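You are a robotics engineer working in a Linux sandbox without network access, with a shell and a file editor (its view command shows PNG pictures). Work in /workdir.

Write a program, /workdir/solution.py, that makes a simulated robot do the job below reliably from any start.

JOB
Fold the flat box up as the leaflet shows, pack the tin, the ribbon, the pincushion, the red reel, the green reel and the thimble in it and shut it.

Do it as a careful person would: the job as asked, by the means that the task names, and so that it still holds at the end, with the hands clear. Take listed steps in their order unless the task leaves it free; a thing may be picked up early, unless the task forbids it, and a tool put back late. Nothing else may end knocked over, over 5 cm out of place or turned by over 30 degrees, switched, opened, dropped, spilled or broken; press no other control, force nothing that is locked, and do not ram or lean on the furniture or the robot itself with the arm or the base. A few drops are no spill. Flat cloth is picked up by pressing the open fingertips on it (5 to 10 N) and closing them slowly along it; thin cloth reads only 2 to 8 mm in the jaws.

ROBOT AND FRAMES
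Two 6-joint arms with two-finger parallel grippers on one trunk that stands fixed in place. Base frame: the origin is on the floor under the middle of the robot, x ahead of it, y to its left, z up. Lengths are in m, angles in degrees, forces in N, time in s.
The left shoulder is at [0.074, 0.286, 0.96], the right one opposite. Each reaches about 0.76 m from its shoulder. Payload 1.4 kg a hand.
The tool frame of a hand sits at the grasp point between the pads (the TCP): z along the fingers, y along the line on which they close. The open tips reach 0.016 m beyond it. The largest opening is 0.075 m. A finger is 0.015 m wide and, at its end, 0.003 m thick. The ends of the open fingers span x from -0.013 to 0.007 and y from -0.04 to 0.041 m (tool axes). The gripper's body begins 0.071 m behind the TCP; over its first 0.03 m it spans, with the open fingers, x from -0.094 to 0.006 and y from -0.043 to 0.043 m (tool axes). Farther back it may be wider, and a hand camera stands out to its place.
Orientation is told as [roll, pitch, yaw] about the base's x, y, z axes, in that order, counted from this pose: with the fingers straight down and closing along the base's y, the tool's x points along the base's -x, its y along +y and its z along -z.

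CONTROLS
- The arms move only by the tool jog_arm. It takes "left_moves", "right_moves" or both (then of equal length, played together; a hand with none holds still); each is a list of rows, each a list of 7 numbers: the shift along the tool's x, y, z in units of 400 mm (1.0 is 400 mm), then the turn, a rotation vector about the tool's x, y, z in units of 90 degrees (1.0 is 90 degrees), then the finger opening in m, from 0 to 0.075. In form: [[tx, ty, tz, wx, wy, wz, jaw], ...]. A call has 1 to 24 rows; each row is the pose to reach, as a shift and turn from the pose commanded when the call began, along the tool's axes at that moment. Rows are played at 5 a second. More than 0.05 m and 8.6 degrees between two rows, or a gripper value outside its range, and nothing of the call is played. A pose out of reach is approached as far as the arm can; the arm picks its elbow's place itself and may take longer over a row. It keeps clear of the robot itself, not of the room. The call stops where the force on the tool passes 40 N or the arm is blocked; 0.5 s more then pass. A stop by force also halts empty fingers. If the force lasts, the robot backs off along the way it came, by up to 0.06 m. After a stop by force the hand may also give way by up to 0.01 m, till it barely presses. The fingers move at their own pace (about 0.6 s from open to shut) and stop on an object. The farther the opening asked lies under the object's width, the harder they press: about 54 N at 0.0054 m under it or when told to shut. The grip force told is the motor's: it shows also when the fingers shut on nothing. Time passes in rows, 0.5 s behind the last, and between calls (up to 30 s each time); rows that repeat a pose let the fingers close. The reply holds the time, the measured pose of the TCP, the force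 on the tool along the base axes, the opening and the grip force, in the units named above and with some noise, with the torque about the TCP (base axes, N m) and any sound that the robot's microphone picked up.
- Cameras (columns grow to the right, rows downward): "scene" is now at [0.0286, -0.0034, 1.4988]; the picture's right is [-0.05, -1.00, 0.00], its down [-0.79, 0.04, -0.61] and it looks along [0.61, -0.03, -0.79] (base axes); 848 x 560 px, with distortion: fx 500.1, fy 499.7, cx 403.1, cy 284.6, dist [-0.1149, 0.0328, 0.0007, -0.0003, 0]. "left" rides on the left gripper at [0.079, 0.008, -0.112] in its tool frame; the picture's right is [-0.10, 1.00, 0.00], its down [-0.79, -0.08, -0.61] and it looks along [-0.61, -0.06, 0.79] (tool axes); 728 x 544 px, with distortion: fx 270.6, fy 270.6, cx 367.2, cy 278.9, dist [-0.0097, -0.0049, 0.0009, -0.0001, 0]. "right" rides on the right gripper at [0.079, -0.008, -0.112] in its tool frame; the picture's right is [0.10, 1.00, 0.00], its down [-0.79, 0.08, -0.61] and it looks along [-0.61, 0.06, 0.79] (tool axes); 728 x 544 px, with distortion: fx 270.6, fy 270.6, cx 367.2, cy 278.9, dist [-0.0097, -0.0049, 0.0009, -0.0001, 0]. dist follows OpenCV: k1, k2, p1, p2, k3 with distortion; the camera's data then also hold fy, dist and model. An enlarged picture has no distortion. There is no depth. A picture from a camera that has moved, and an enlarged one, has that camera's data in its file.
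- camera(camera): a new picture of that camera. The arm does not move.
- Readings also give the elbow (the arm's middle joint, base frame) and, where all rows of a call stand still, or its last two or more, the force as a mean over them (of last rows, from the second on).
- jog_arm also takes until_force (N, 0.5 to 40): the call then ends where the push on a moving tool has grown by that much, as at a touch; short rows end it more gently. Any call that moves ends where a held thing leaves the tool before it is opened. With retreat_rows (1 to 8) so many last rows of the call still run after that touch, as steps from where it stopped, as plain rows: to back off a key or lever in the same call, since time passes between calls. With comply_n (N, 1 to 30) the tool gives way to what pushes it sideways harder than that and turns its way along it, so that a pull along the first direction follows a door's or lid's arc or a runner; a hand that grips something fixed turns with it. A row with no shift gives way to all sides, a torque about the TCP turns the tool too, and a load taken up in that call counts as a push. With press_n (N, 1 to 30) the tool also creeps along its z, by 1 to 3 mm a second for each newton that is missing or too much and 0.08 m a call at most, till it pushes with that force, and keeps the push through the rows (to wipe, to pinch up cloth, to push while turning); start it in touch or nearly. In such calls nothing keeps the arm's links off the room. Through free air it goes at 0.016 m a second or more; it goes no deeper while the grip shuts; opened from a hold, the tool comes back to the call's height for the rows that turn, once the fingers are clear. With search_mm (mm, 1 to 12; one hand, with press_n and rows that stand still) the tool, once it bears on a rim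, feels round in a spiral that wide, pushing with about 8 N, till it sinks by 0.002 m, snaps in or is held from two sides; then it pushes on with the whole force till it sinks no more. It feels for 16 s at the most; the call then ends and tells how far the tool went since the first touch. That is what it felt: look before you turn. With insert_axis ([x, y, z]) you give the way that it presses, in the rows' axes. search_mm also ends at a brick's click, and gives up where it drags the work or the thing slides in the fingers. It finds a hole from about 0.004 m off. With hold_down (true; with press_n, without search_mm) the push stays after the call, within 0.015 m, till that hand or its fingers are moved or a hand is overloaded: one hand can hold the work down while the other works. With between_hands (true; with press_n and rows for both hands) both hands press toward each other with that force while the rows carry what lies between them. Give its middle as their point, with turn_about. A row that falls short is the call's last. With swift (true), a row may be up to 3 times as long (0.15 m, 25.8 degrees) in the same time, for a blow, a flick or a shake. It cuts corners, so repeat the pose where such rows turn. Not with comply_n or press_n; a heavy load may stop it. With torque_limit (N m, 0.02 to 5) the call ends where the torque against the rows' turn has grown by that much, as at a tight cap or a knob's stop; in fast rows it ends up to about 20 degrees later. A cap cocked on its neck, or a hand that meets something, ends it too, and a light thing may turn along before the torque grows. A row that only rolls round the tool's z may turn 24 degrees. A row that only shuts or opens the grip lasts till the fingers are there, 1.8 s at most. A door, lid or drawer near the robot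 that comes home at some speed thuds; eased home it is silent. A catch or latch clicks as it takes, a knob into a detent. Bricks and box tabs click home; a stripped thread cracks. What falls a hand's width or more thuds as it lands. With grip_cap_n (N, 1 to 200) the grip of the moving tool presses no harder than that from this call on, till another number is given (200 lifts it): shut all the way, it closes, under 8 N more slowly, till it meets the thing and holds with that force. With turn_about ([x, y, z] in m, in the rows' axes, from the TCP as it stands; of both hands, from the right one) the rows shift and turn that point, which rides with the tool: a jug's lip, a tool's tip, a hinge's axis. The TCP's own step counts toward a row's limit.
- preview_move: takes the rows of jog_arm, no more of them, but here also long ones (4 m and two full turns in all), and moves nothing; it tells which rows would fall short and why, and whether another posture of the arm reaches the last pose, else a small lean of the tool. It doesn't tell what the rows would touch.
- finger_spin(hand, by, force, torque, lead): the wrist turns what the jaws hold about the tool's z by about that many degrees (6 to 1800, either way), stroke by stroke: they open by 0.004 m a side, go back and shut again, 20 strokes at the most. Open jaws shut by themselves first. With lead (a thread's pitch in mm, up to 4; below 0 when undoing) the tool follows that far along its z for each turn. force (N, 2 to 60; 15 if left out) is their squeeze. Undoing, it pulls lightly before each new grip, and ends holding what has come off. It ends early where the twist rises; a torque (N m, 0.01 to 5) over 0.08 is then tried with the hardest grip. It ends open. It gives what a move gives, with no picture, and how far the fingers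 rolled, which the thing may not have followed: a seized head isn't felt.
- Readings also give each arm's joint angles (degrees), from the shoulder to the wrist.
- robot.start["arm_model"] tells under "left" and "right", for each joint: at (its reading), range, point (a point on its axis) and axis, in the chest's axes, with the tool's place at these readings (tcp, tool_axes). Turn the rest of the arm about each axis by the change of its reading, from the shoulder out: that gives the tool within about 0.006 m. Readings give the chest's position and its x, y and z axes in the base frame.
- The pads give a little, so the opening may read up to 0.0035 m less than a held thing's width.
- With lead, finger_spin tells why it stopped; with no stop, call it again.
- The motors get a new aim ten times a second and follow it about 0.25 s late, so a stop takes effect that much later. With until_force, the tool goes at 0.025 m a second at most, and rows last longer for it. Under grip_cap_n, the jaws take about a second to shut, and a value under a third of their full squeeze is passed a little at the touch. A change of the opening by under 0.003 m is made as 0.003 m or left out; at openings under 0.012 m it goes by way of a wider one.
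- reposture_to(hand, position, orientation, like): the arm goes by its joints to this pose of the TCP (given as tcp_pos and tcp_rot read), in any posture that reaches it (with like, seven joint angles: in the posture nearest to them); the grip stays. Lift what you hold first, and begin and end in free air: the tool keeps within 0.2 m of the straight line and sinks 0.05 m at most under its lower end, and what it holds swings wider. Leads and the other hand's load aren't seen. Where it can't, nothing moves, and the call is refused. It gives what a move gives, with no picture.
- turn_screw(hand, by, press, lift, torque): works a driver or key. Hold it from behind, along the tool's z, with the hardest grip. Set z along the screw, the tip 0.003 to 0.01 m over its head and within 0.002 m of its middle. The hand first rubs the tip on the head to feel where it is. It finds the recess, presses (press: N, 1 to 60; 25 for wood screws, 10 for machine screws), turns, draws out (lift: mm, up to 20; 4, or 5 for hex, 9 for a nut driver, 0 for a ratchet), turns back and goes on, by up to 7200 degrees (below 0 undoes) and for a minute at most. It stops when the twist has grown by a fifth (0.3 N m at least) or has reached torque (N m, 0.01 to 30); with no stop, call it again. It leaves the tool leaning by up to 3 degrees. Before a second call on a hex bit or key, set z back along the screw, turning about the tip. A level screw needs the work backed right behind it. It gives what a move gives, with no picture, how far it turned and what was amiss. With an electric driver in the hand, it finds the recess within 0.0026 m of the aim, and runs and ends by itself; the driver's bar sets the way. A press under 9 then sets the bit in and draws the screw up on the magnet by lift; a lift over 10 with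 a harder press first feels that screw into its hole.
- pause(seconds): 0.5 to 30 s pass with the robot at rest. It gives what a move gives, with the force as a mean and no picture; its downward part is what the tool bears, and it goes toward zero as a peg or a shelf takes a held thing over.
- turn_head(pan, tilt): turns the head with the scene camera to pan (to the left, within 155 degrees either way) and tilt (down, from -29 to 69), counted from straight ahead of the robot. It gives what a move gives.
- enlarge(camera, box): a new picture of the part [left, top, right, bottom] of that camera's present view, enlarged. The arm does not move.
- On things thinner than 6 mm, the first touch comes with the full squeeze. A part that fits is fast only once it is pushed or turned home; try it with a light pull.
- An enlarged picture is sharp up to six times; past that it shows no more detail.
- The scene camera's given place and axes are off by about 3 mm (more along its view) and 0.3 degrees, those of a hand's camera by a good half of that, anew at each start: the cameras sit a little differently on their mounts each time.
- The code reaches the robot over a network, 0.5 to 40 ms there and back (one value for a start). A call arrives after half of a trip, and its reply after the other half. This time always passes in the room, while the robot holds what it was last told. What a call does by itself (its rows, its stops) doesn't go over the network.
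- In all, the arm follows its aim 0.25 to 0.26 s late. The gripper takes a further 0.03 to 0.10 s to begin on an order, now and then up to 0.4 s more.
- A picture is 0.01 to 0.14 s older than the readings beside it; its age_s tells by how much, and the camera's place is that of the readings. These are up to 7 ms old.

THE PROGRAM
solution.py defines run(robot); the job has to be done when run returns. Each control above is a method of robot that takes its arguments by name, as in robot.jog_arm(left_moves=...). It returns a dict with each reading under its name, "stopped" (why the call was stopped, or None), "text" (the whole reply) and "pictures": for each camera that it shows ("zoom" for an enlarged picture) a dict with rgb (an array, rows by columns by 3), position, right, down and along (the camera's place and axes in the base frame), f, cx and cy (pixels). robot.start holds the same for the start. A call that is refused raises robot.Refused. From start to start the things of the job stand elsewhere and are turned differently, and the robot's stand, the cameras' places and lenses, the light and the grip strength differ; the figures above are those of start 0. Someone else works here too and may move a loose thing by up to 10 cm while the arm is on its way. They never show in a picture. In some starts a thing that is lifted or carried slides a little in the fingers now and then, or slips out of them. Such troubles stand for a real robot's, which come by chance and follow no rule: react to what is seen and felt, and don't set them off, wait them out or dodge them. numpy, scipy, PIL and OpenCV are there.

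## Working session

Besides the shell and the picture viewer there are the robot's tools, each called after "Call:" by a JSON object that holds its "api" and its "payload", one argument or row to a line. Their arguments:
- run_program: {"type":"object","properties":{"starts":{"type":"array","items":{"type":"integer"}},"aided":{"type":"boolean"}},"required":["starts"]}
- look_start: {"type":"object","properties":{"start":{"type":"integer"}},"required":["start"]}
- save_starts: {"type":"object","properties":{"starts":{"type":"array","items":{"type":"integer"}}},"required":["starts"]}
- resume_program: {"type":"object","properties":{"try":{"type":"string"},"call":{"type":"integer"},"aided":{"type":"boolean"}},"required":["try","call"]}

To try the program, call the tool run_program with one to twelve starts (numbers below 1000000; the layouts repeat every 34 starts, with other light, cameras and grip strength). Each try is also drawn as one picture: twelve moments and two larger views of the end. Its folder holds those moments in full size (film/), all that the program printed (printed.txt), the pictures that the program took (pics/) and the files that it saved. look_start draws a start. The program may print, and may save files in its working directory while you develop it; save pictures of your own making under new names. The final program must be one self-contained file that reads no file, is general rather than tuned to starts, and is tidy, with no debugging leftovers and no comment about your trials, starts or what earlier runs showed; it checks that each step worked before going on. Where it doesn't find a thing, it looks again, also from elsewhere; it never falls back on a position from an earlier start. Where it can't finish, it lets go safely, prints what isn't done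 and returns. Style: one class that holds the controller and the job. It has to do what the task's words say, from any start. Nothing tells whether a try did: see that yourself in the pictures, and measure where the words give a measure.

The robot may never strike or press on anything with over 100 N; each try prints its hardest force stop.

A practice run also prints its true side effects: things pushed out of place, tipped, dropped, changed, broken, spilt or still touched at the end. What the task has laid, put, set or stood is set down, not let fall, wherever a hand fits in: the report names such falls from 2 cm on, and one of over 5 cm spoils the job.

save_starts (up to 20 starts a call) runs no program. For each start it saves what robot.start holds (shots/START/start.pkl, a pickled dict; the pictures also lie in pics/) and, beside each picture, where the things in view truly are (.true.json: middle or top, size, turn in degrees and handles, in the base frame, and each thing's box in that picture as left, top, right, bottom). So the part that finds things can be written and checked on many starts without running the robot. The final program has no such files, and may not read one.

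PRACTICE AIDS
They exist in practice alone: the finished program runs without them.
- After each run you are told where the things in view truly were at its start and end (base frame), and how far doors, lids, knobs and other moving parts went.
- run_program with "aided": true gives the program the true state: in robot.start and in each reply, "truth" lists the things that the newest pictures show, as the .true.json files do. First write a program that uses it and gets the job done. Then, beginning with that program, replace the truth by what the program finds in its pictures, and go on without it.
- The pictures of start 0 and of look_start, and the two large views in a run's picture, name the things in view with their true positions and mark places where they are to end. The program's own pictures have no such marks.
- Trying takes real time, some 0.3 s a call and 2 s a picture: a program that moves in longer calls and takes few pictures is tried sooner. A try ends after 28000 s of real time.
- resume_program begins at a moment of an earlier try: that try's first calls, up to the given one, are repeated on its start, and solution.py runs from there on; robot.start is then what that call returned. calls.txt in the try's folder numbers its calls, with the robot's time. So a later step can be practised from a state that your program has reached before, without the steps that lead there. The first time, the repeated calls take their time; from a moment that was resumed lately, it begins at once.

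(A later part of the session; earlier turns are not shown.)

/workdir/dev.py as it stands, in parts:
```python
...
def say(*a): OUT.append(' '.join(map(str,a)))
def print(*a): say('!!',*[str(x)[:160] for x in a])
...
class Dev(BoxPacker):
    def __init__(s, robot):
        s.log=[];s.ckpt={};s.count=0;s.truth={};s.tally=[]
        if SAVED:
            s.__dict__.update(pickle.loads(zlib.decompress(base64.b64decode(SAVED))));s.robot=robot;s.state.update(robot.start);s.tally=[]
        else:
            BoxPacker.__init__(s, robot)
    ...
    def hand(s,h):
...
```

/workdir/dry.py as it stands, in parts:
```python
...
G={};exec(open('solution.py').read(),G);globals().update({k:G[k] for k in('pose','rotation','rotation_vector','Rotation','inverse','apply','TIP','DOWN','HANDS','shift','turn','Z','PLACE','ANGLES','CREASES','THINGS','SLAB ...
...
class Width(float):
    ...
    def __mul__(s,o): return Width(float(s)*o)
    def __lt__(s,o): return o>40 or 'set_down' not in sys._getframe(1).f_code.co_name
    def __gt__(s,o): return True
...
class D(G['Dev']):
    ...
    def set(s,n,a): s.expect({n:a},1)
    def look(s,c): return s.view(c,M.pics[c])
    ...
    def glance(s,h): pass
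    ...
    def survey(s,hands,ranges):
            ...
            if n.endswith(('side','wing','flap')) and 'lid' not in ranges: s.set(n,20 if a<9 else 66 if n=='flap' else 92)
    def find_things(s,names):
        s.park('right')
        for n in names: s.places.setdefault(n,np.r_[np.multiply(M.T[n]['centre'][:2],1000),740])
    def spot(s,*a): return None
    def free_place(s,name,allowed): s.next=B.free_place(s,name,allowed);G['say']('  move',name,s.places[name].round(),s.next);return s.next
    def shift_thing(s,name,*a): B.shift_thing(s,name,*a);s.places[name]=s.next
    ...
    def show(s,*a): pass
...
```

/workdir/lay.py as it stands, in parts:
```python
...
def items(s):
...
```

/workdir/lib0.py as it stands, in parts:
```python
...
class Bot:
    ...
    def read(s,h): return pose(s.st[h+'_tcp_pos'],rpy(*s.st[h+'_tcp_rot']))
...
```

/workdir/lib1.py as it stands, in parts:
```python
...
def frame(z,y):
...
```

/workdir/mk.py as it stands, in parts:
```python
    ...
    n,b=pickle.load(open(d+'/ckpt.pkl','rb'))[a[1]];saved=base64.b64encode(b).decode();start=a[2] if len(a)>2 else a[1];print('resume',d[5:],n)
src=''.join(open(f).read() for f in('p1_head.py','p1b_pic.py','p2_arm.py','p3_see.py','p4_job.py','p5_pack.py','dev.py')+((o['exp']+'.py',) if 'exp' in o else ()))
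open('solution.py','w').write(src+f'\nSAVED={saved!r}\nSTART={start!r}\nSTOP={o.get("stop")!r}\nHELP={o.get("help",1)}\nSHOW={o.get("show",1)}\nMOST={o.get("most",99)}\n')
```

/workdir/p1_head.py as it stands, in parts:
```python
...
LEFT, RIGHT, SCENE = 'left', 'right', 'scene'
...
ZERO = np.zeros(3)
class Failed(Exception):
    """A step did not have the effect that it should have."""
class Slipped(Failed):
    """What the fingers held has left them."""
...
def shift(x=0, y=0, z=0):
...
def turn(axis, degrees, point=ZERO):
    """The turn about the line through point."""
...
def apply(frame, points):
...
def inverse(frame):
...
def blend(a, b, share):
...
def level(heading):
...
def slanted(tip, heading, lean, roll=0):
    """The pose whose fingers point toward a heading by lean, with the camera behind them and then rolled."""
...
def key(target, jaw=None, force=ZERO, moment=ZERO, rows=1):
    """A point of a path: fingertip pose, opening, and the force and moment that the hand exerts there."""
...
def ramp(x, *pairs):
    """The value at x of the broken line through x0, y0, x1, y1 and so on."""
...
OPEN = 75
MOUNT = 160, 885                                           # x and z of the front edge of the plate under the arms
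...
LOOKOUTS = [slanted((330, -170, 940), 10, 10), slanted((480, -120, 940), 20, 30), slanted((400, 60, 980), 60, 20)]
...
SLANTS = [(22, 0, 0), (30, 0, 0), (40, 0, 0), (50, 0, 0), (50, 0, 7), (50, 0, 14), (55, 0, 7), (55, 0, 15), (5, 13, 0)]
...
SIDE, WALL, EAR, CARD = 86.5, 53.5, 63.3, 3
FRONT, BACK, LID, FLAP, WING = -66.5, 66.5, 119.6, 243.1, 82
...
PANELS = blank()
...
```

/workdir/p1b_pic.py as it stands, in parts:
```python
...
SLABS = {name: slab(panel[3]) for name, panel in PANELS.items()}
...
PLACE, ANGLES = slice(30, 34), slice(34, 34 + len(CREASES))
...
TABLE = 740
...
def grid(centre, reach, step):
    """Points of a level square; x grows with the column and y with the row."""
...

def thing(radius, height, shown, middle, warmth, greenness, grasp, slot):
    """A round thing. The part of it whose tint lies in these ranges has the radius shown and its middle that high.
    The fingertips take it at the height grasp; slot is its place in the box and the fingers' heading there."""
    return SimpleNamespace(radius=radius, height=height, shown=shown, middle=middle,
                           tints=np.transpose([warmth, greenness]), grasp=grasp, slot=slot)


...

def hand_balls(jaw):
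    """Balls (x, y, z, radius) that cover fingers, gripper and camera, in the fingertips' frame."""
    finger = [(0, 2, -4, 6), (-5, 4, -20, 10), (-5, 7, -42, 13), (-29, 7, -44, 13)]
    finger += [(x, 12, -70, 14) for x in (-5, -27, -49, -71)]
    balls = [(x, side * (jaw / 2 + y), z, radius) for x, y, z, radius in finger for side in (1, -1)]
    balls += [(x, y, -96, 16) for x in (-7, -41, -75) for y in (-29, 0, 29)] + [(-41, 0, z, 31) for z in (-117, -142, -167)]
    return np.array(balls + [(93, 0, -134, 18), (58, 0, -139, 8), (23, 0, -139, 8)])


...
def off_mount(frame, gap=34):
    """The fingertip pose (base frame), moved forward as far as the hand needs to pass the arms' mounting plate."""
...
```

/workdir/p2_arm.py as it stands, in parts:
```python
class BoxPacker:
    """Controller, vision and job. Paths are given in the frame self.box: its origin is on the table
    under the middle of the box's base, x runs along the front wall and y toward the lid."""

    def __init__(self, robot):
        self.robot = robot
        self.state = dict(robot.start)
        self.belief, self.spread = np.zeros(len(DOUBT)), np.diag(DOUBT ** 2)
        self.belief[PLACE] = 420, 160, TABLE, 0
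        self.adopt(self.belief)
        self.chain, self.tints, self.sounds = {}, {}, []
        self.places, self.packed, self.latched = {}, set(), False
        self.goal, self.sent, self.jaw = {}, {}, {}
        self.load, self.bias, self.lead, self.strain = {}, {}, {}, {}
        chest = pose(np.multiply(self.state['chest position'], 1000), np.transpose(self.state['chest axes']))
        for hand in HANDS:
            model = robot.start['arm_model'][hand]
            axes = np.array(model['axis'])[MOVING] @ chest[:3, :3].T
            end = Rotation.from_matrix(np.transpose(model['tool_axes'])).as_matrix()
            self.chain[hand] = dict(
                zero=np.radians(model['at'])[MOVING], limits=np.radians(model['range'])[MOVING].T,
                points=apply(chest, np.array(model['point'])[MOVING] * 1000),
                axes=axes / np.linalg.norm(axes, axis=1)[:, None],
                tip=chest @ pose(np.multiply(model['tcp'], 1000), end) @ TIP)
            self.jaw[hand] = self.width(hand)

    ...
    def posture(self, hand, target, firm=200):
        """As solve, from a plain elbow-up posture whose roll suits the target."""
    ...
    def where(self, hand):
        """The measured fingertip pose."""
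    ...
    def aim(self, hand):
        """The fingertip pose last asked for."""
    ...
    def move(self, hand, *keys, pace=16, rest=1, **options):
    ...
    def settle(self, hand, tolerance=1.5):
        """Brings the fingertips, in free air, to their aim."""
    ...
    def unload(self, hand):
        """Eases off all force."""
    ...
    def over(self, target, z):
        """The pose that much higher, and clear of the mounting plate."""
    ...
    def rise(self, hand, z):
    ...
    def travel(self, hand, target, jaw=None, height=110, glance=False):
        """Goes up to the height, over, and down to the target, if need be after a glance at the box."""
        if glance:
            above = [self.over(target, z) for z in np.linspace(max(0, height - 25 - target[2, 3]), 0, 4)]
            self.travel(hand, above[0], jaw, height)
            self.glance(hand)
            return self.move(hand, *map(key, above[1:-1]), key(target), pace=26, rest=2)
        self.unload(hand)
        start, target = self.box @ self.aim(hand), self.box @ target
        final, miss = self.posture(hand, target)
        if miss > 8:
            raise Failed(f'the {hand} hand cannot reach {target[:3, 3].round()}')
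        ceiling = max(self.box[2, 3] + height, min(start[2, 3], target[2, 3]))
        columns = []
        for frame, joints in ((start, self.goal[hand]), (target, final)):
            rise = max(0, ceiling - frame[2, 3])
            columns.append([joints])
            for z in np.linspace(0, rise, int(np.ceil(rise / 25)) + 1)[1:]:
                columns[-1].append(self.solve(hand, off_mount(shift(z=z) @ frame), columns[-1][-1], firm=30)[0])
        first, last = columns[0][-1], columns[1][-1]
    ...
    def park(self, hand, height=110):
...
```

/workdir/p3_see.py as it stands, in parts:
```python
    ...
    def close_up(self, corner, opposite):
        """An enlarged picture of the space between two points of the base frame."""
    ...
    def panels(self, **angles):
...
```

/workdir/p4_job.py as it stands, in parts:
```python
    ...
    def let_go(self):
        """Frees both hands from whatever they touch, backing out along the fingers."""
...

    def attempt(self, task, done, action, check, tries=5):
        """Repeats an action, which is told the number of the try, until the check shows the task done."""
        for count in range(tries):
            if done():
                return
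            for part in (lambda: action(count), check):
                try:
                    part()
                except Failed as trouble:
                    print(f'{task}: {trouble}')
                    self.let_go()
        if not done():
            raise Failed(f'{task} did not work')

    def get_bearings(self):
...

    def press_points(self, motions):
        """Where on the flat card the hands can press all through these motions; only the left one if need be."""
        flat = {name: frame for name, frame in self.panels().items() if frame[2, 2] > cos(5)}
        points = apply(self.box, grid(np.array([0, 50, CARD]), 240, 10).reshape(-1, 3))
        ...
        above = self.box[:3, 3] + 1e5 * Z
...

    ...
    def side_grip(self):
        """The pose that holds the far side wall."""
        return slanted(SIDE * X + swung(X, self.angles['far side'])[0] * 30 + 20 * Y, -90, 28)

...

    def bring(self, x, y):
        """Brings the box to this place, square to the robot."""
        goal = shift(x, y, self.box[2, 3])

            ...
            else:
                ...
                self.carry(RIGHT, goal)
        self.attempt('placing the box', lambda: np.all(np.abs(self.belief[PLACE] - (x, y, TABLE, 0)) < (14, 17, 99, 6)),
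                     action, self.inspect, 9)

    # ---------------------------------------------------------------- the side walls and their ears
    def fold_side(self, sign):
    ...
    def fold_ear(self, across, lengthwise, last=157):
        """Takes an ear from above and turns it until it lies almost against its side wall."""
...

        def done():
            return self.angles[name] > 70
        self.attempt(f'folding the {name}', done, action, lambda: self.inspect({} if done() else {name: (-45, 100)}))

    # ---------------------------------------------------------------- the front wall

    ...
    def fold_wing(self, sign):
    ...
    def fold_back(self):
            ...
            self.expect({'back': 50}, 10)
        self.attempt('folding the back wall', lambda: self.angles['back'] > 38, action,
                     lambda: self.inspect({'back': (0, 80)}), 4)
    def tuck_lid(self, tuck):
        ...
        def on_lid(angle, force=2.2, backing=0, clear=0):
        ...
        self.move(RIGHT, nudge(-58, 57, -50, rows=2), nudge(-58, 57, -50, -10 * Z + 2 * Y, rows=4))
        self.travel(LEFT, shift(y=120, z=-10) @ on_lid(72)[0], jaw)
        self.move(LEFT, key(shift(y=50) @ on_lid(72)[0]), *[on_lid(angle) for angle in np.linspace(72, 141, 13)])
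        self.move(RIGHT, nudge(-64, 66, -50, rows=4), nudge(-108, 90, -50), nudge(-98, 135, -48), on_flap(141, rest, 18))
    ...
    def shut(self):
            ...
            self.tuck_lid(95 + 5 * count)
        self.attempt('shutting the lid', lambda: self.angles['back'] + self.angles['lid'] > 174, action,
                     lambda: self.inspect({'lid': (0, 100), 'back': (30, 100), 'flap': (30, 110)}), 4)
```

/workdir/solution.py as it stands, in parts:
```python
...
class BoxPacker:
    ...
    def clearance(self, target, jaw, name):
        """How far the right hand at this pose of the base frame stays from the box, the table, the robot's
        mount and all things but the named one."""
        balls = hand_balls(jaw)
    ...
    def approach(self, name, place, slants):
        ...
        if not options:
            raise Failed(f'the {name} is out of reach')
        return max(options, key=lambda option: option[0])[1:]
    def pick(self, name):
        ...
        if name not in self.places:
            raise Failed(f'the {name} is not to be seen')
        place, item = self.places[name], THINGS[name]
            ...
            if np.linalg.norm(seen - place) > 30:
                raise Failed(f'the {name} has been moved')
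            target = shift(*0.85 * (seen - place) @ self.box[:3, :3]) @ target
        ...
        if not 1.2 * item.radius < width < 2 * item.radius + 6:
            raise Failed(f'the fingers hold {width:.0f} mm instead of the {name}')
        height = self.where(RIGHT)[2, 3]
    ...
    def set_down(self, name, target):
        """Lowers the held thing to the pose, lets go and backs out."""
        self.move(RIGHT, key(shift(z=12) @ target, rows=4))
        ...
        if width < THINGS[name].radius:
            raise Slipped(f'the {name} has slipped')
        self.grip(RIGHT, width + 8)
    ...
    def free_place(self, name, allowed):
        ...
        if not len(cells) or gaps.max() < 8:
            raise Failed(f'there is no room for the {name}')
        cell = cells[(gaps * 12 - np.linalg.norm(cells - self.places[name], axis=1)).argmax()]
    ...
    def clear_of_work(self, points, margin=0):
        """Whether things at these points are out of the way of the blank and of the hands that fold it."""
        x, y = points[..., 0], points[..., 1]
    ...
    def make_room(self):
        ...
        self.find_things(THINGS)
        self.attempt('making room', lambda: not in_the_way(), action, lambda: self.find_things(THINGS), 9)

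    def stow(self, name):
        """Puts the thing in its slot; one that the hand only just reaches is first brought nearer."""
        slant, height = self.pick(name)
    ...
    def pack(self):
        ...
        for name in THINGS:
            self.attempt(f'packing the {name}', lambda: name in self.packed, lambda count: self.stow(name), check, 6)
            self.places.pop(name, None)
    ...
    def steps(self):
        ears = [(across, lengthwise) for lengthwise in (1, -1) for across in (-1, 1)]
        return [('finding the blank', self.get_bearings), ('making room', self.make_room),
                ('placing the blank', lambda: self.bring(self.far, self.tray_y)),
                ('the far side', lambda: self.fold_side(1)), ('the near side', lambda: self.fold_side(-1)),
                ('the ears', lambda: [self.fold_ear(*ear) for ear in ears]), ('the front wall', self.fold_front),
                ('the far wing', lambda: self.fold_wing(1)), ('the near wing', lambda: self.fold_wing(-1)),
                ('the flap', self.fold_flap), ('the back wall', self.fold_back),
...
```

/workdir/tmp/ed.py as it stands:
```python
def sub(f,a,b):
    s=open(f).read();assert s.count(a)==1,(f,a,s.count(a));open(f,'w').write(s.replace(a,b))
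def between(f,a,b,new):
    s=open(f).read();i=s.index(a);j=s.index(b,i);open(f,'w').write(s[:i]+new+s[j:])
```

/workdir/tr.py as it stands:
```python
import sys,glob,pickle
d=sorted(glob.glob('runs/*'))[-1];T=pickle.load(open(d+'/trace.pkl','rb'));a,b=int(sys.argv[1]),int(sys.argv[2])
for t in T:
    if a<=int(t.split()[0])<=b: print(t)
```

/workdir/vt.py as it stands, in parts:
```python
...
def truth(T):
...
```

```bash
cd /workdir && cut -c1-200 runs/062_start19/dev.txt | sed -n '12,80p'
```

```text
# flap 871 t853
 > folding the flap 0 871
  876 g r [-3.3 -0.5 -0.3] off(5,5,3 y1.2)
  887 g l [ 4.3 -0.2 -0. ] off(6,4,3 y0.6)
   902 lift l(-6,229,41.7) e(2,-9,12) w50.2 f(4,5,1) fla=74 box(6,4,3 y1 t0)
  915 S (388,107,1.4) off(6,5,3 y0.6) top=87/79 inn=90/100 fla=35/36 c [0, 0, 0]
 > folding the flap 1 915
  920 g r [-2.6 -0.5 -0.2] off(5,4,3 y1.2)
  929 g l [ 3.4 -0.4 -0. ] off(6,5,3 y0.8)
   947 over l(12,216,26.0) e(4,3,-2) w30.7 f(0,5,1) fla=114 box(6,4,3 y1 t0)
  960 S (388,107,1.1) off(6,5,3 y0.9) top=89/79 inn=90/100 fla=65/65 c [0, 0, 0]
# back 960 t942
 > folding the back wall 0 960
  965 g r [ 1.8 -3.5  0.2] off(8,1,3 y0.6)
   989 back r(-15,-68,17.8) e(-5,-5,-4) w8.6 f(0,-1,16) bac=90 inn=100 top=80 box(7,-2,3 y-0 t0)
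  1006 S (394,110,0.5) off(5,6,2 y0.5) top=92/80?? inn=90/99 bac=43/nan c [0, 0, 0]
# pack 1006 t1005
  1011 S (394,112,0.7) off(5,4,2 y0.3) c [0]
  1014 things tin[-8 -6] rib[-7 -6] pin[-8 -8] red[-8 -8] gre[-6 -9] thi[-8 -4]
 > packing the tin 0 1014
   1036 picked r(46,-265,8.6) e(1,1,-0) w46.1 f(1,-1,4) inn=99 box(5,4,2 y0 t0)
  1045 g r [ 1.7 -2.2 -0. ] off(6,2,2 y0.3)
   1064 set r(-43,26,14.3) e(-2,-2,3) w46.1 f(-2,-2,7) inn=99 box(6,2,2 y0 t0)
  1073 S (389,111,0.3) off(5,4,2 y0.7) c [0]
  1076 things rib[-7 -6] pin[-8 -8] red[-8 -8] gre[-6 -8] thi[-9 -4]
 > packing the ribbon 0 1076
   1096 picked r(132,-244,9.3) e(2,1,0) w44.5 f(-4,-0,2) inn=99 box(5,4,2 y1 t0)
  1105 g r [ 2.7 -1.   0. ] off(7,3,2 y0.7)
   1120 set r(-3,-18,15.4) e(-3,-1,3) w44.5 f(0,-1,8) inn=99 box(7,3,2 y1 t0)
  1129 S (389,111,0.3) off(5,4,2 y0.7) c [0]
  1132 things pin[-8 -8] red[-8 -8] gre[-6 -8] thi[-8 -4]
 > packing the pincushion 0 1132
   1152 picked r(199,-171,1.3) e(-5,-3,-8) w40.0 f(-3,-1,1) inn=99 box(5,4,2 y1 t0)
  1161 g r [ 1.6 -1.2  0. ] off(6,3,2 y0.6)
   stopped stopped in row 5 (right hand): the held thing left the tool; the commanded pose is now the measured one 1167
   restate r(40,28,9.7) e(-0,0,-0) w24.3 f(-0,-0,2)
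!! packing the pincushion: the arm was stopped: stopped in row 5 (right hand): the held thing left the tool; the commanded pose is now the measured one
  1175 S (392,118,2.9) off(4,4,2 y1.1) c [0]
  1178 things pin[-2 -6] red[-8 -8] gre[-6 -9] thi[-8 -4]
 > packing the pincushion 1 1178
   1200 picked r(39,45,7.9) e(-1,-1,-1) w46.1 f(-2,-3,3) inn=99 box(5,4,2 y0 t0)
!! packing the pincushion: the box is not where it was
  1216 S (417,10,-13.6) off(5,6,2 y0.6) inn=90/99 c [0]
  1219 things pin[0 1] red[-8 -8] gre[-6 -8] thi[-8 -4]
 > packing the pincushion 2 1219
   1233 picked r(69,-20,9.3) e(2,2,0) w46.7 f(-4,-4,2) inn=99 box(11,7,2 y3 t0)
!! packing the pincushion: the box is not where it was
  1249 S (402,56,-8.8) off(5,4,2 y0.8) c [0]
  1252 things pin[-1  2] red[-8 -8] gre[-6 -8] thi[-8 -4]
 > packing the pincushion 3 1252
FAILED packing the pincushion
```

View /workdir/runs/062_start19/film.png

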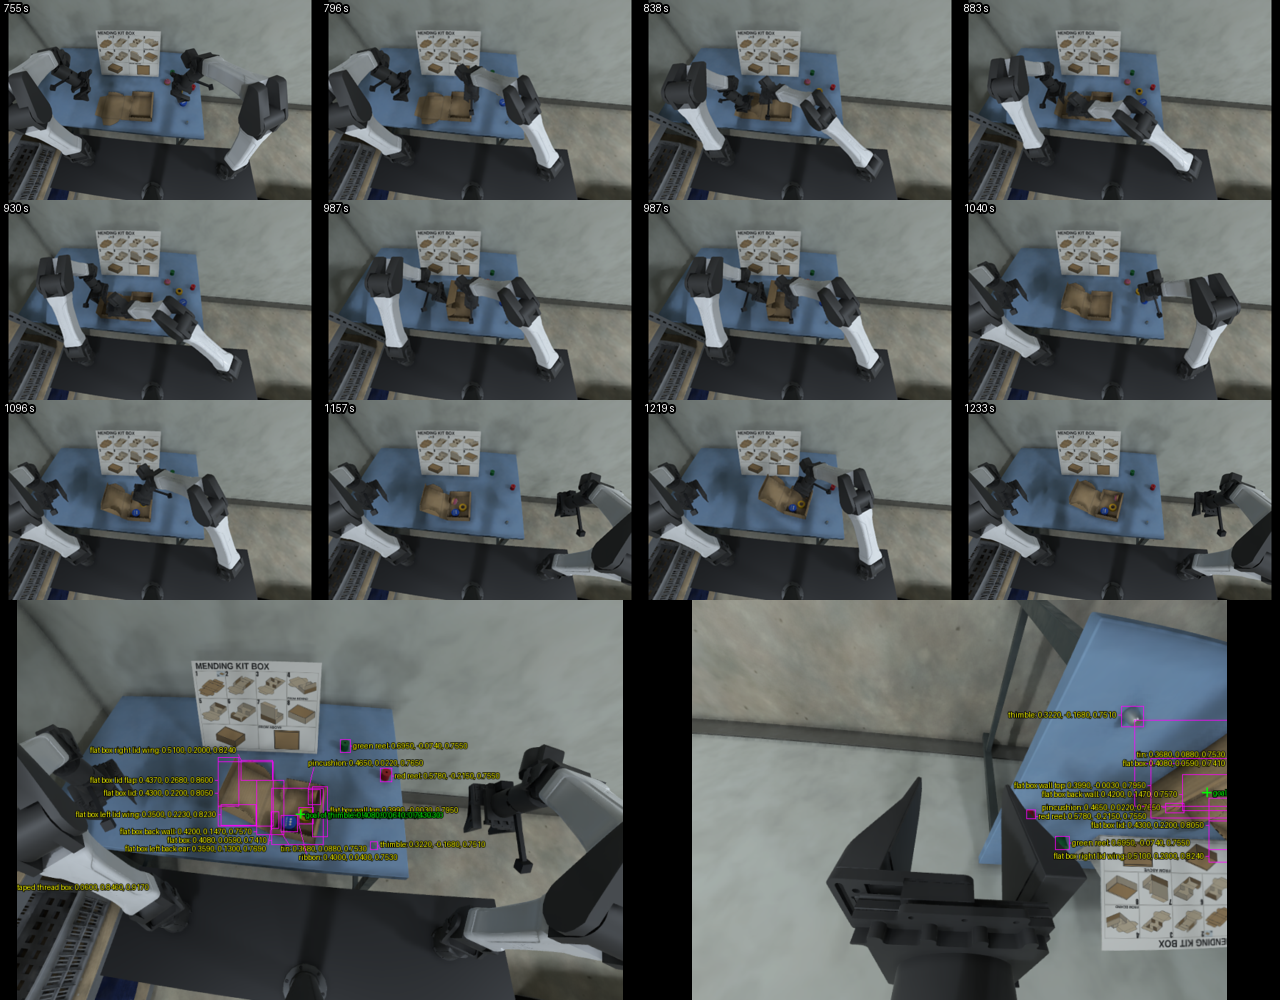

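```bash
cd /workdir && python3 tr.py 1138 1168 | cut -c1-120; python3 w.py 62 3 420 1143 1152 1161 1036 1096 1200 -n
```

```text
1138 j r(191,-170,48.5) e(0,2,-4) w74.9 f(-8,-3,0) q[27 56 63 25 90 -3]
1140 j r(191,-170,48.8) e(1,1,-4) w74.9 f(-5,-2,-0) q[27 56 63 25 90 -3]
1142 j r(191,-172,48.6) e(0,-1,-4) w74.9 f(-5,-2,-0) q[27 56 63 26 90 -3]
1145 j r(207,-167,12.8) e(3,1,4) w74.9 f(-8,-3,2) q[26 63 58 23 90 -4]
1147 j r(205,-167,10.8) e(1,1,2) w74.9 f(1,1,1) q[26 64 58 24 90 -4]
1149 j r(203,-169,8.4) e(-0,-1,-1) w74.9 f(2,2,1) q[26 64 58 24 90 -4]
1151 j r(199,-171,1.3) e(-5,-3,-8) w40.0 f(-3,-1,1) q[26 64 59 23 90 -4]
1154 j r(204,-170,40.3) e(0,-2,-9) w40.0 f(0,1,-2) q[26 61 55 29 90 -4]
1156 j r(202,-168,40.3) e(-1,1,-9) w40.0 f(2,1,-3) q[26 61 56 29 90 -4]
1158 j r(40,-145,34.6) e(-1,-5,-8) w40.0 f(6,2,-2) q[ 32 41 94 25 65 -60]
1160 j r(38,29,71.9) e(-3,0,2) w40.0 f(-7,-7,-1) q[ 48 61 47 44 70 -43]
1163 j r(40,29,69.6) e(-1,-0,3) w40.0 f(-1,-2,0) q[ 48 62 47 44 70 -43]
1165 j r(40,29,65.3) e(-1,-0,-1) w40.0 f(-2,-2,1) q[ 48 62 47 43 70 -43]
1167 j r(40,28,9.7) e(-1,-1,-7) w24.3 f(-0,-0,2) q[ 48 66 52 35 70 -43] STOP
```

View /workdir/tmp/m1.png

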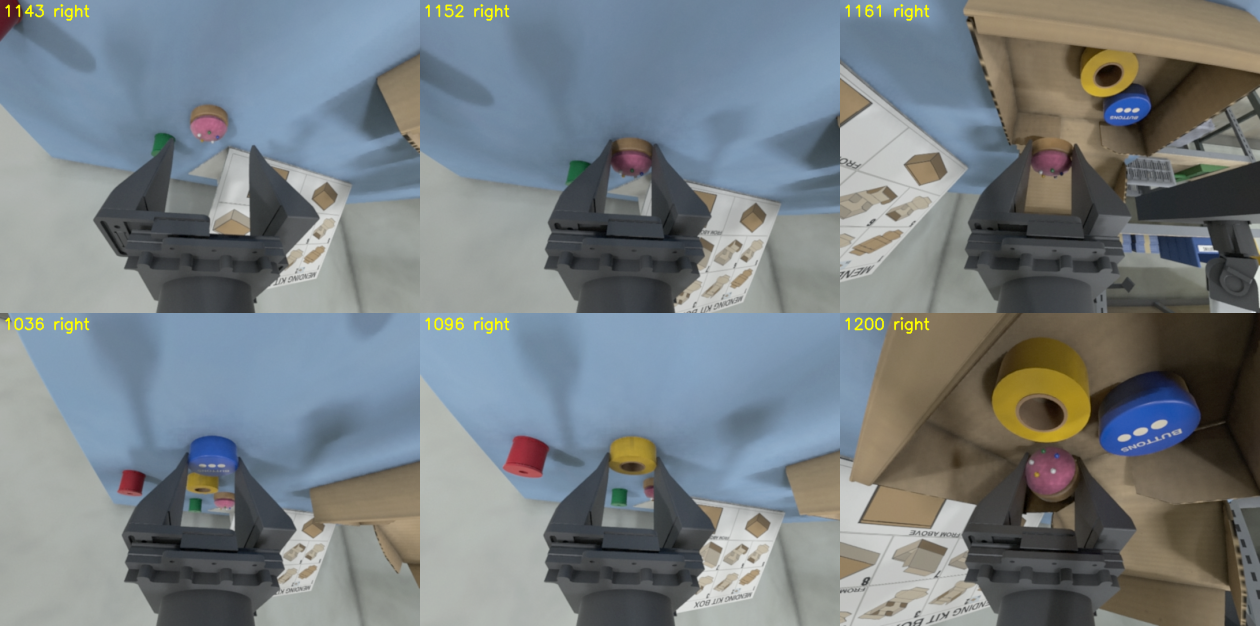

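```bash
cd /workdir && cat > p5_pack.py <<'E'

    # ---------------------------------------------------------------- the things

    def find_things(self):
        """Looks for the things not yet packed from the head, and for those it misses also from the right hand."""
        self.park(RIGHT)
        view, middle = self.close_up((190, -330, TABLE), (830, 200, TABLE + 30)), np.array([510, -70, TABLE])
        found = {name: self.spot(view, name, middle, 330) for name in THINGS if name not in self.packed}
        for lookout in LOOKOUTS:
            if all(place is not None for place in found.values()):
                break
            self.travel(RIGHT, inverse(self.box) @ lookout, OPEN)
            view = self.look(RIGHT)
            found = {name: self.spot(view, name, middle + 70 * Y, 420) if place is None else place
                     for name, place in found.items()}
        self.places = {name: place for name, place in found.items() if place is not None}

    def others(self, name):
        """All things but this one, each with its place in the base frame."""
        places = {**self.places, **{other: apply(self.box, place) for other, place in self.packed.items()}}
        return [(THINGS[other], place) for other, place in places.items() if other != name]

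    def in_tray(self, point):
        return np.all(np.abs(apply(inverse(self.box), point)[:2]) < (SIDE - 5, BACK - 8))

    def clearance(self, target, jaw, name):
        """How far the right hand at this pose of the base frame stays from the box, the table, the robot's
        mount and all things but the named one."""
        balls = hand_balls(jaw)
        centres, radii = apply(target, balls[:, :3]), balls[:, 3]
        card = np.vstack([apply(frame, SLABS[other][0]) for other, frame in self.panels().items()])
        gaps = [np.linalg.norm(centres[:, None] - card, axis=2).min(1), np.where(balls[:, 2] < -30, centres[:, 2] - TABLE, 99),
                np.hypot(np.maximum(centres[:, 0] - MOUNT[0], 0), np.maximum(np.abs(centres[:, 2] - MOUNT[1]) - 10, 0)) - 26]
        for item, place in self.others(name):
            x, y, z = (centres - place).T
            gaps.append(np.hypot(np.maximum(np.hypot(x, y) - item.radius, 0), np.maximum(z - item.height, 0)))
        return (np.min(gaps, axis=0) - radii).min()

    def approach(self, name, place, slants):
        """How the right hand best gets round the thing at this place: its pose (base frame), opening and slant."""
        item, options = THINGS[name], []
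        away = (place - self.chain[RIGHT]['points'][0])[:2]
        radial = np.degrees(np.arctan2(away[1], away[0]))
        for lean, side, short in slants:
            tip = place + Z * max(item.grasp + side / 2, ramp(lean, 45, 0, 55, item.height - 9))
            for heading in radial + np.arange(-120, 121, 10):
                target = slanted(tip - short * level(heading), heading, lean) @ turn(X, side)
                poses = [target, off_mount(shift(z=50) @ target), *[off_mount(target @ shift(z=z)) for z in (-50, -25)]]
                if all(self.posture(RIGHT, frame)[1] < 3 for frame in poses[:2]):
                    for jaw in (min(OPEN, 2 * item.radius + 30), 2 * item.radius + 16):
                        room = min(self.clearance(frame, jaw, name) for frame in poses)
                        cost = short + side + abs(heading - radial) / 40 + abs(lean - 30) / 4 - jaw / 5
                        options.append((min(room, 10) + min(room, 3) * 3 - cost, SimpleNamespace(
                            pose=target, jaw=jaw, slant=(lean, side, 0), ahead=level(heading), short=short, room=room)))
        if not options:
            raise Failed(f'the {name} is out of reach')
        return max(options, key=lambda option: option[0])[1]

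    def pick(self, name, count):
        """Takes the thing up; tells the fingers' slant and their height on it."""
        if name not in self.places:
            raise Failed(f'the {name} is not to be seen')
        place, item = self.places[name], THINGS[name]
        way = self.approach(name, place, SLANTS)
        self.travel(RIGHT, self.over(inverse(self.box) @ way.pose @ shift(z=-50), 0), way.jaw, 80)
        seen = self.spot(self.look(RIGHT), name, place, 130)
        error = ZERO if seen is None else seen - place
        if np.linalg.norm(error) > 30:
            raise Failed(f'the {name} has been moved')
        error = error + way.ahead * (np.clip(-0.4 * error @ way.ahead, -5, 5) + (2, 2, 7, -3)[count % 4])
        target = inverse(self.box) @ shift(*error) @ way.pose
        self.move(RIGHT, *[key(self.over(target @ shift(z=z), 0), rows=2) for z in (-50, -25)], key(target, rows=4), rest=4)
        self.settle(RIGHT, 5)
        width = self.grip(RIGHT, 0, 18)
        self.show('picked', RIGHT)  # DEV
        if not (2 * item.radius - 5 - way.short if count < 3 else item.radius) < width < 2 * item.radius + 6:
            raise Failed(f'the fingers hold {width:.0f} mm instead of the {name}')
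        grip = self.where(RIGHT)
        self.held = name, self.box @ grip
        self.rise(RIGHT, 68 if self.in_tray(place) else 40)
        return way.slant, grip[2, 3]

    def set_down(self, name, target):
        """Lowers the held thing to the pose, lets go and backs out."""
        self.move(RIGHT, key(shift(z=6) @ target, rows=5), key(target, force=-2.5 * Z, rows=4), rest=3)
        self.show('set', RIGHT)  # DEV
        width = self.width(RIGHT)
        if width < THINGS[name].radius:
            raise Slipped(f'the {name} has slipped')
        self.held = None
        self.move(RIGHT, key(target, rows=2))
        self.grip(RIGHT, width + 8)
        self.move(RIGHT, key(self.over(self.aim(RIGHT) @ shift(z=-25), 8)))
        self.rise(RIGHT, 40)

    def put_back(self):
        """Returns a thing that is still held to where it was taken."""
        (name, origin), self.held = self.held, None
        if self.grip(RIGHT, 0, 18) > THINGS[name].radius:
            self.travel(RIGHT, shift(z=35) @ inverse(self.box) @ origin, height=75)
            self.set_down(name, inverse(self.box) @ origin)

    def free_place(self, name, cells, near, enough):
        """Of these points of the base frame, the one nearest to near that is far enough from the other things."""
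        if not len(cells):
            raise Failed(f'there is no room for the {name}')
        gaps = np.min([np.linalg.norm((cells - place)[:, :2], axis=1) - item.radius - THINGS[name].radius
                       for item, place in self.others(name)] + [np.full(len(cells), enough)], axis=0)
        return np.r_[cells[(gaps * 12 - np.linalg.norm(cells - near, axis=1)).argmax(), :2], self.box[2, 3]]

    def shift_thing(self, name, slant, height, allowed):
        """Sets the held thing down at a free place of the table where the right hand works with ease."""
        cells = self.cells[self.room > 45]
        distance = np.linalg.norm((cells - self.chain[RIGHT]['points'][0])[:, :2], axis=1)
        place = self.free_place(name, cells[(cells[:, 0] > 300) & (distance < 590) & allowed(cells)], self.places[name], 50)
        target = inverse(self.box) @ self.approach(name, place, [slant]).pose
        target[2, 3] = height
        self.travel(RIGHT, shift(z=40) @ target, height=0)
        self.set_down(name, target)

    def clear_of_work(self, points, margin=0):
        """Whether things at these points are out of the way of the blank and of the hands that fold it."""
        x, y = points[..., 0], points[..., 1]
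        goal = shift(self.far, self.tray_y, self.box[2, 3])
        card = np.vstack([apply(blend(self.box, goal, share), SLABS[name][0][::8]) for name in PANELS for share in (0, 0.3, 0.6, 1)])
        beside = y + margin < np.where((x > self.far - 190 - margin) & (x < self.near + 170 + margin), self.lid_y - 146, 0)
        return beside & (np.linalg.norm(points[..., None, :] - card, axis=-1).min(-1) > 42 + margin)

    def make_room(self):
        def in_the_way():
            return [name for name, place in self.places.items() if not self.clear_of_work(place)]

        def action(count):
            name = min(in_the_way(), key=lambda name: self.places[name][0])
            tries[name] += 1
            self.shift_thing(name, *self.pick(name, tries[name]), lambda points: self.clear_of_work(points, 18))
        tries = dict.fromkeys(THINGS, -1)
        self.find_things()
        self.attempt('making room', lambda: not in_the_way(), action, self.find_things, 12)

    def slot(self, name):
        """The thing's place in the box, or the nearest one that the others leave free."""
        item, cells = THINGS[name], grid(ZERO, 60, 2).reshape(-1, 3)
        cells = cells[np.all(np.abs(cells[:, :2] - (0, 4)) <= np.subtract((66, 50), item.radius), axis=1)]
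        return apply(inverse(self.box), self.free_place(name, apply(self.box, cells), apply(self.box, item.slot), 5))

    def stow(self, name, count):
        """Puts the thing in its slot; one that the hand only just reaches is first brought nearer."""
        slot, fallen = self.slot(name), name in self.places and self.in_tray(self.places[name])
        if fallen and (count > 3 or self.approach(name, self.places[name], SLANTS).room < -4):
            self.packed[name] = apply(inverse(self.box), self.places[name])
            return
        slant, height = self.pick(name, count)
        target = slanted(slot + Z * (height + CARD * (not fallen)), THINGS[name].heading, slant[0] if fallen else min(slant[0], 30))
        if fallen:
            self.travel(RIGHT, shift(z=36) @ target, height=height + 68)
        elif slant in SLANTS[:2]:
            self.travel(RIGHT, shift(y=-150 - slot[1], z=38) @ target, height=0)
            self.glance(RIGHT)
            self.crossed.add(name)
            self.move(RIGHT, *[key(shift(y=y, z=z) @ target) for y, z in ((-120 - slot[1], 68), (0, 66), (0, 36))], rest=3)
        else:
            return self.shift_thing(name, slant, height, lambda points: points[:, 1] < self.lid_y - 150)
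        self.settle(RIGHT, 3)
        self.set_down(name, target)
        self.packed[name] = slot

    def pack(self):
        def action(count):
            self.bring(self.middle, self.lid_y, 2.5)
            self.stow(name, count)

        def check():
            self.park(RIGHT)
            self.survey((), {})
            self.find_things()
            for fallen in self.crossed - set(self.places) - set(self.packed):
                self.packed[fallen] = THINGS[fallen].slot
        self.bring(self.middle, self.lid_y)
        self.park(LEFT)
        check()
        for name in THINGS:
            self.attempt(f'packing the {name}', lambda: name in self.packed, action, check, 8)

    # ---------------------------------------------------------------- the job

    def steps(self):
        ears = [(across, lengthwise) for lengthwise in (1, -1) for across in (-1, 1)]
        return [('finding the blank', self.get_bearings), ('making room', self.make_room),
                ('placing the blank', lambda: self.bring(self.far, self.tray_y)),
                ('the far side', lambda: self.fold_side(1)), ('the near side', lambda: self.fold_side(-1)),
                ('the ears', lambda: [self.fold_ear(*ear) for ear in ears]), ('the front wall', self.fold_front),
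                ('the far wing', lambda: self.fold_wing(1)), ('the near wing', lambda: self.fold_wing(-1)),
                ('the flap', self.fold_flap), ('the back wall', self.fold_back),
                ('packing', self.pack), ('shutting', self.shut)]

E
python3 - <<'E'
exec(open('/workdir/tmp/ed.py').read())
between('p1b_pic.py','def thing(','def hand_balls','''def thing(radius, height, shown, middle, warmth, greenness, grasp, slot, heading=90):
    """A round thing. The part of it whose tint lies in these ranges has the radius shown and its middle that high.
    The fingertips take it at the height grasp, and they set it down at its slot in the box with that heading."""
    return SimpleNamespace(radius=radius, height=height, shown=shown, middle=middle, grasp=grasp,
                           tints=np.transpose([warmth, greenness]), slot=np.r_[slot, 0], heading=heading)


THINGS = {'tin': thing(24, 20, 24, 10, (-3, -0.3), (-0.5, 0.1), 6, (-42, 28)),
          'ribbon': thing(23, 20, 23, 11, (1.2, 4), (0.22, 2), 6, (0, -18)),
          'pincushion': thing(23, 28, 21, 18, (0.4, 1.15), (-0.8, -0.24), 5, (42, 28)),
          'red reel': thing(16, 30, 16, 16, (1.12, 4), (-2, -0.38), 12, (-50, -22)),
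          'green reel': thing(16, 30, 16, 16, (-1, 0.65), (0.33, 2), 12, (50, -22)),
          'thimble': thing(10, 23, 7, 20, (0.22, 0.6), (-0.12, 0.12), 8, (0, 30), 0)}


''')
sub('p2_arm.py',"self.places, self.packed, self.latched = {}, set(), False","self.places, self.packed, self.crossed, self.held, self.latched = {}, {}, set(), None, False")
sub('p4_job.py','''            try:
                self.unload(hand)
                if self.jaw[hand]''','''            try:
                self.unload(hand)
                if hand == RIGHT and self.held:
                    self.put_back()
                if self.jaw[hand]''')
sub('p4_job.py','''                    print(f'{task}: {trouble}')
                    self.let_go()
''','''                    print(f'{task}: {trouble}')
                    if isinstance(trouble, Slipped):
                        self.held = None
                    self.let_go()
''')
sub('p4_job.py','''    def bring(self, x, y):
        """Brings the box to this place, square to the robot."""
''','''    def bring(self, x, y, slack=1):
        """Brings the box to this place, square to the robot."""
''')
sub('p4_job.py','''        self.attempt('placing the box', lambda: np.all(np.abs(self.belief[PLACE] - (x, y, TABLE, 0)) < (14, 17, 99, 6)),
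                     action, self.inspect, 9)
''','''
        def done():
            return np.all(np.abs(self.belief[PLACE] - (x, y, TABLE, 0)) / slack < (14, 17, 99, 6))
        self.attempt('placing the box', done, action, self.inspect, 9)
''')
sub('p4_job.py',"self.angles['back'] > 38","self.angles['back'] > 27")
sub('p4_job.py','''        self.travel(LEFT, shift(y=120, z=-10) @ on_lid(72)[0], jaw)
        self.move(LEFT, key(shift(y=50) @ on_lid(72)[0]), *[''','''        self.travel(LEFT, shift(y=165, z=-48) @ on_lid(72)[0], jaw, 170)
        self.move(LEFT, key(shift(y=62, z=-42) @ on_lid(72)[0]), *[''')
between('dev.py','    def find_things','    def attempt','''    def find_things(s):
        n=s.count;BoxPacker.find_things(s)
        say(' ',s.count,'things',*['%s%s'%(k[:3],None if k not in s.places else s.places[k][:2].round().astype(int) if k not in s.truth else (s.places[k]-np.multiply(s.truth[k]['centre'],1000))[:2].round().astype(int)) for k in THINGS if k not in s.packed],*['in:%s%s'%(k[:3],(turn(Z,-s.truth['flat box']['yaw'])[:3,:3]@np.subtract(s.truth[k]['centre'],s.truth['flat box']['centre'])*1000).round().astype(int)) for k in list(s.packed)[-1:] if k in s.truth and 'flat box' in s.truth])
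    def approach(s,name,place,slants):
        w=BoxPacker.approach(s,name,place,slants);say('   way',name,place[:2].round(),w.slant,w.short,'jaw',w.jaw,'room %.0f'%w.room,'head %.0f'%np.degrees(np.arctan2(w.ahead[1],w.ahead[0])));return w
    def spot(s,view,name,centre,reach):
        p=BoxPacker.spot(s,view,name,centre,reach)
        if reach==130: say('   seen',None if p is None else (p-centre)[:2])
        return p
''')
sub('dev.py',"s.robot=robot;s.state.update(robot.start);s.tally=[]","s.robot=robot;s.state.update(robot.start);s.tally=[]\n            if isinstance(s.packed,set): s.packed,s.crossed,s.held={},set(),None")
sub('dry.py',"""    def find_things(s,names):
        s.park('right')
        for n in names: s.places""","""    def find_things(s):
        s.park('right')
        for n in THINGS: s.places""")
between('dry.py',"    def free_place","    def press_points","""    def free_place(s,name,*a): s.next=B.free_place(s,name,*a);G['say']('  move',name,s.places[name].round(),s.next);return s.next
    def shift_thing(s,name,*a): B.shift_thing(s,name,*a);s.places[name]=s.next
""")
sub('dry.py',"return o>40 or 'set_down' not in","return o>20 and sys._getframe(1).f_code.co_name=='pick' or o>40 or 'set_down' not in")
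E
python3 mk.py && python3 dry.py 19 -q -v | grep -v "^ >\|^#\|^  [0-9]\|restate" | tail -32
```

```text
  near   !! cplate 26@149r28[185  57 839]:tip_up<start
  front  !! cplate 28@398r28[201 173 855]:latch_front<fold_front
  fw     !! cplate 29@460r28[195  41 844]:rise<release
  pack   !! low 9@798r:pick<stow
  shut   !! card -33@900l:together<both
end done gr1 | 0 troubles, 917 calls 37 s
  edge 200 leaflet 620 far 390 near 390 [0. 0. 0. 0. 0. 0. 0. 0. 0. 0. 0. 0.] None
  press [[377.0, 306.0], [368.0, -64.0]]
  at [390. 226. 740.   0.]
  at [390. 100. 740.   0.]
  move tin [ 455. -147.  740.] [348. 128. 740.]
   way tin [ 455. -147.] (30, 0, 0) 0 jaw 75 room 32 head 21
  move ribbon [ 536. -123.  740.] [390.  82. 740.]
   way ribbon [ 536. -123.] (30, 0, 0) 0 jaw 75 room 32 head 20
  move pincushion [611. -41. 740.] [432. 128. 740.]
   way pincushion [611. -41.] (30, 0, 0) 0 jaw 75 room 31 head 25
  move red reel [ 578. -215.  740.] [340.  78. 740.]
   way red reel [ 578. -215.] (30, 0, 0) 0 jaw 62 room 38 head 9
  move green reel [695. -74. 740.] [440.  78. 740.]
   way green reel [695. -74.] (50, 0, 0) 0 jaw 62 room 9 head 20
  move green reel [695. -74. 740.] [ 620. -115.  740.]
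   way green reel [ 620. -115.] (50, 0, 0) 0 jaw 62 room 9 head 18
  move green reel [ 620. -115.  740.] [440.  78. 740.]
   way green reel [ 620. -115.] (30, 0, 0) 0 jaw 62 room 38 head 18
  move thimble [ 322. -168.  740.] [390. 130. 740.]
   way thimble [ 322. -168.] (30, 0, 0) 0 jaw 50 room 25 head 57
```

```bash
cd /workdir && python3 mk.py 60:19 nw most=4
```

```text
resume 060_start19 768
```

Call:
{"api": "resume_program", "payload": {
  "try": "060_start19",
  "call": 768,
  "aided": true
}}

```text
start 19: the program ran to its end; ended at 1374 s after 589 calls; force stops 0; side effects: none; picture: runs/063_start19/film.png
truly, at the start (base frame, m): flat box middle [0.356, 0.097, 0.741], turned -3.0 degrees; tin middle [0.455, -0.147, 0.75], turned -59.0 degrees; flat box inside top [0.356, 0.099, 0.743], turned -3.0 degrees; ribbon middle [0.536, -0.123, 0.75], turned -149.0 degrees; pincushion middle [0.611, -0.041, 0.754], turned -13.0 degrees; red reel middle [0.578, -0.215, 0.755], turned -128.0 degrees; green reel middle [0.695, -0.074, 0.755], turned -25.0 degrees; thimble middle [0.322, -0.168, 0.751], turned -140.0 degrees; flat box left side middle [0.243, 0.103, 0.741], turned to -0.0 degrees (shut 90.0, open 0.0); flat box back wall middle [0.361, 0.19, 0.741], turned to -0.0 degrees (shut 90.0, open 0.0); flat box left back ear middle [0.249, 0.196, 0.741], turned to 0.0 degrees (shut 90.0, open 0.0); flat box front wall middle [0.351, 0.004, 0.741], turned to -0.0 degrees (shut 90.0, open 0.0); flat box left front ear middle [0.238, 0.011, 0.741], turned to -0.0 degrees (shut 90.0, open 0.0); flat box wall top middle [0.349, -0.026, 0.741], turned to -0.0 degrees (shut 90.0, open 0.0); flat box right side middle [0.469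, 0.091, 0.741], turned to -0.0 degrees (shut 90.0, open 0.0); flat box inner wall middle [0.347, -0.055, 0.741], turned to -0.0 degrees (shut 90.0, open 0.0)
truly, at the end (base frame, m): flat box middle [0.388, 0.104, 0.741], turned 0.0 degrees; flat box wall top middle [0.388, 0.04, 0.795], turned to 79.7 degrees (shut 90.0, open 0.0); flat box front wall middle [0.388, 0.037, 0.768], turned to 89.6 degrees (shut 90.0, open 0.0); flat box inner wall middle [0.388, 0.044, 0.77], turned to 99.4 degrees (shut 90.0, open 0.0); flat box lid flap middle [0.388, 0.049, 0.766], turned to 84.7 degrees (shut 90.0, open 0.0); flat box left front ear middle [0.331, 0.041, 0.768], turned to 89.6 degrees (shut 90.0, open 0.0); flat box lid middle [0.388, 0.111, 0.791], turned to 95.1 degrees (shut 90.0, open 0.0); flat box back wall middle [0.389, 0.172, 0.768], turned to 87.9 degrees (shut 90.0, open 0.0); flat box right side middle [0.475, 0.103, 0.768], turned to 89.8 degrees (shut 90.0, open 0.0); flat box right lid wing middle [0.47, 0.108, 0.771], turned to 91.6 degrees (shut 90.0, open 0.0); flat box left lid wing middle [0.309, 0.11, 0.772], turned to 96.2 degrees (shut 90.0, open 0.0); flat box left side middle [0.302, 0.105, 0.768], turned to 89.8 degrees (shut 90.0, open 0.0); leaflet middle [0.745, 0.236, 0.873], turned -88.0 degrees
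truly, parts that move: flat box left side turns from 90 (shut) to 0 (open) degrees: -0 at the start, -0 to 89.8 on the way, 89.8 at the end; flat box back wall turns from 90 (shut) to 0 (open) degrees: -0 at the start, -0.1 to 90.5 on the way, 87.9 at the end; flat box left back ear turns from 90 (shut) to 0 (open) degrees: 0 at the start, 0 to 91.2 on the way, 89.9 at the end; flat box front wall turns from 90 (shut) to 0 (open) degrees: -0 at the start, -0 to 90.3 on the way, 89.6 at the end; flat box left front ear turns from 90 (shut) to 0 (open) degrees: -0 at the start, -0 to 90.5 on the way, 89.6 at the end; flat box wall top turns from 90 (shut) to 0 (open) degrees: -0 at the start, -0 to 80.2 on the way, 79.7 at the end; flat box right side turns from 90 (shut) to 0 (open) degrees: -0 at the start, -0 to 89.8 on the way, 89.8 at the end; flat box inner wall turns from 90 (shut) to 0 (open) degrees: -0 at the start, -0 to 100.8 on the way, 99.4 at the end
end done gr1 gr2 | 1 troubles, 1357 calls 675 s
```

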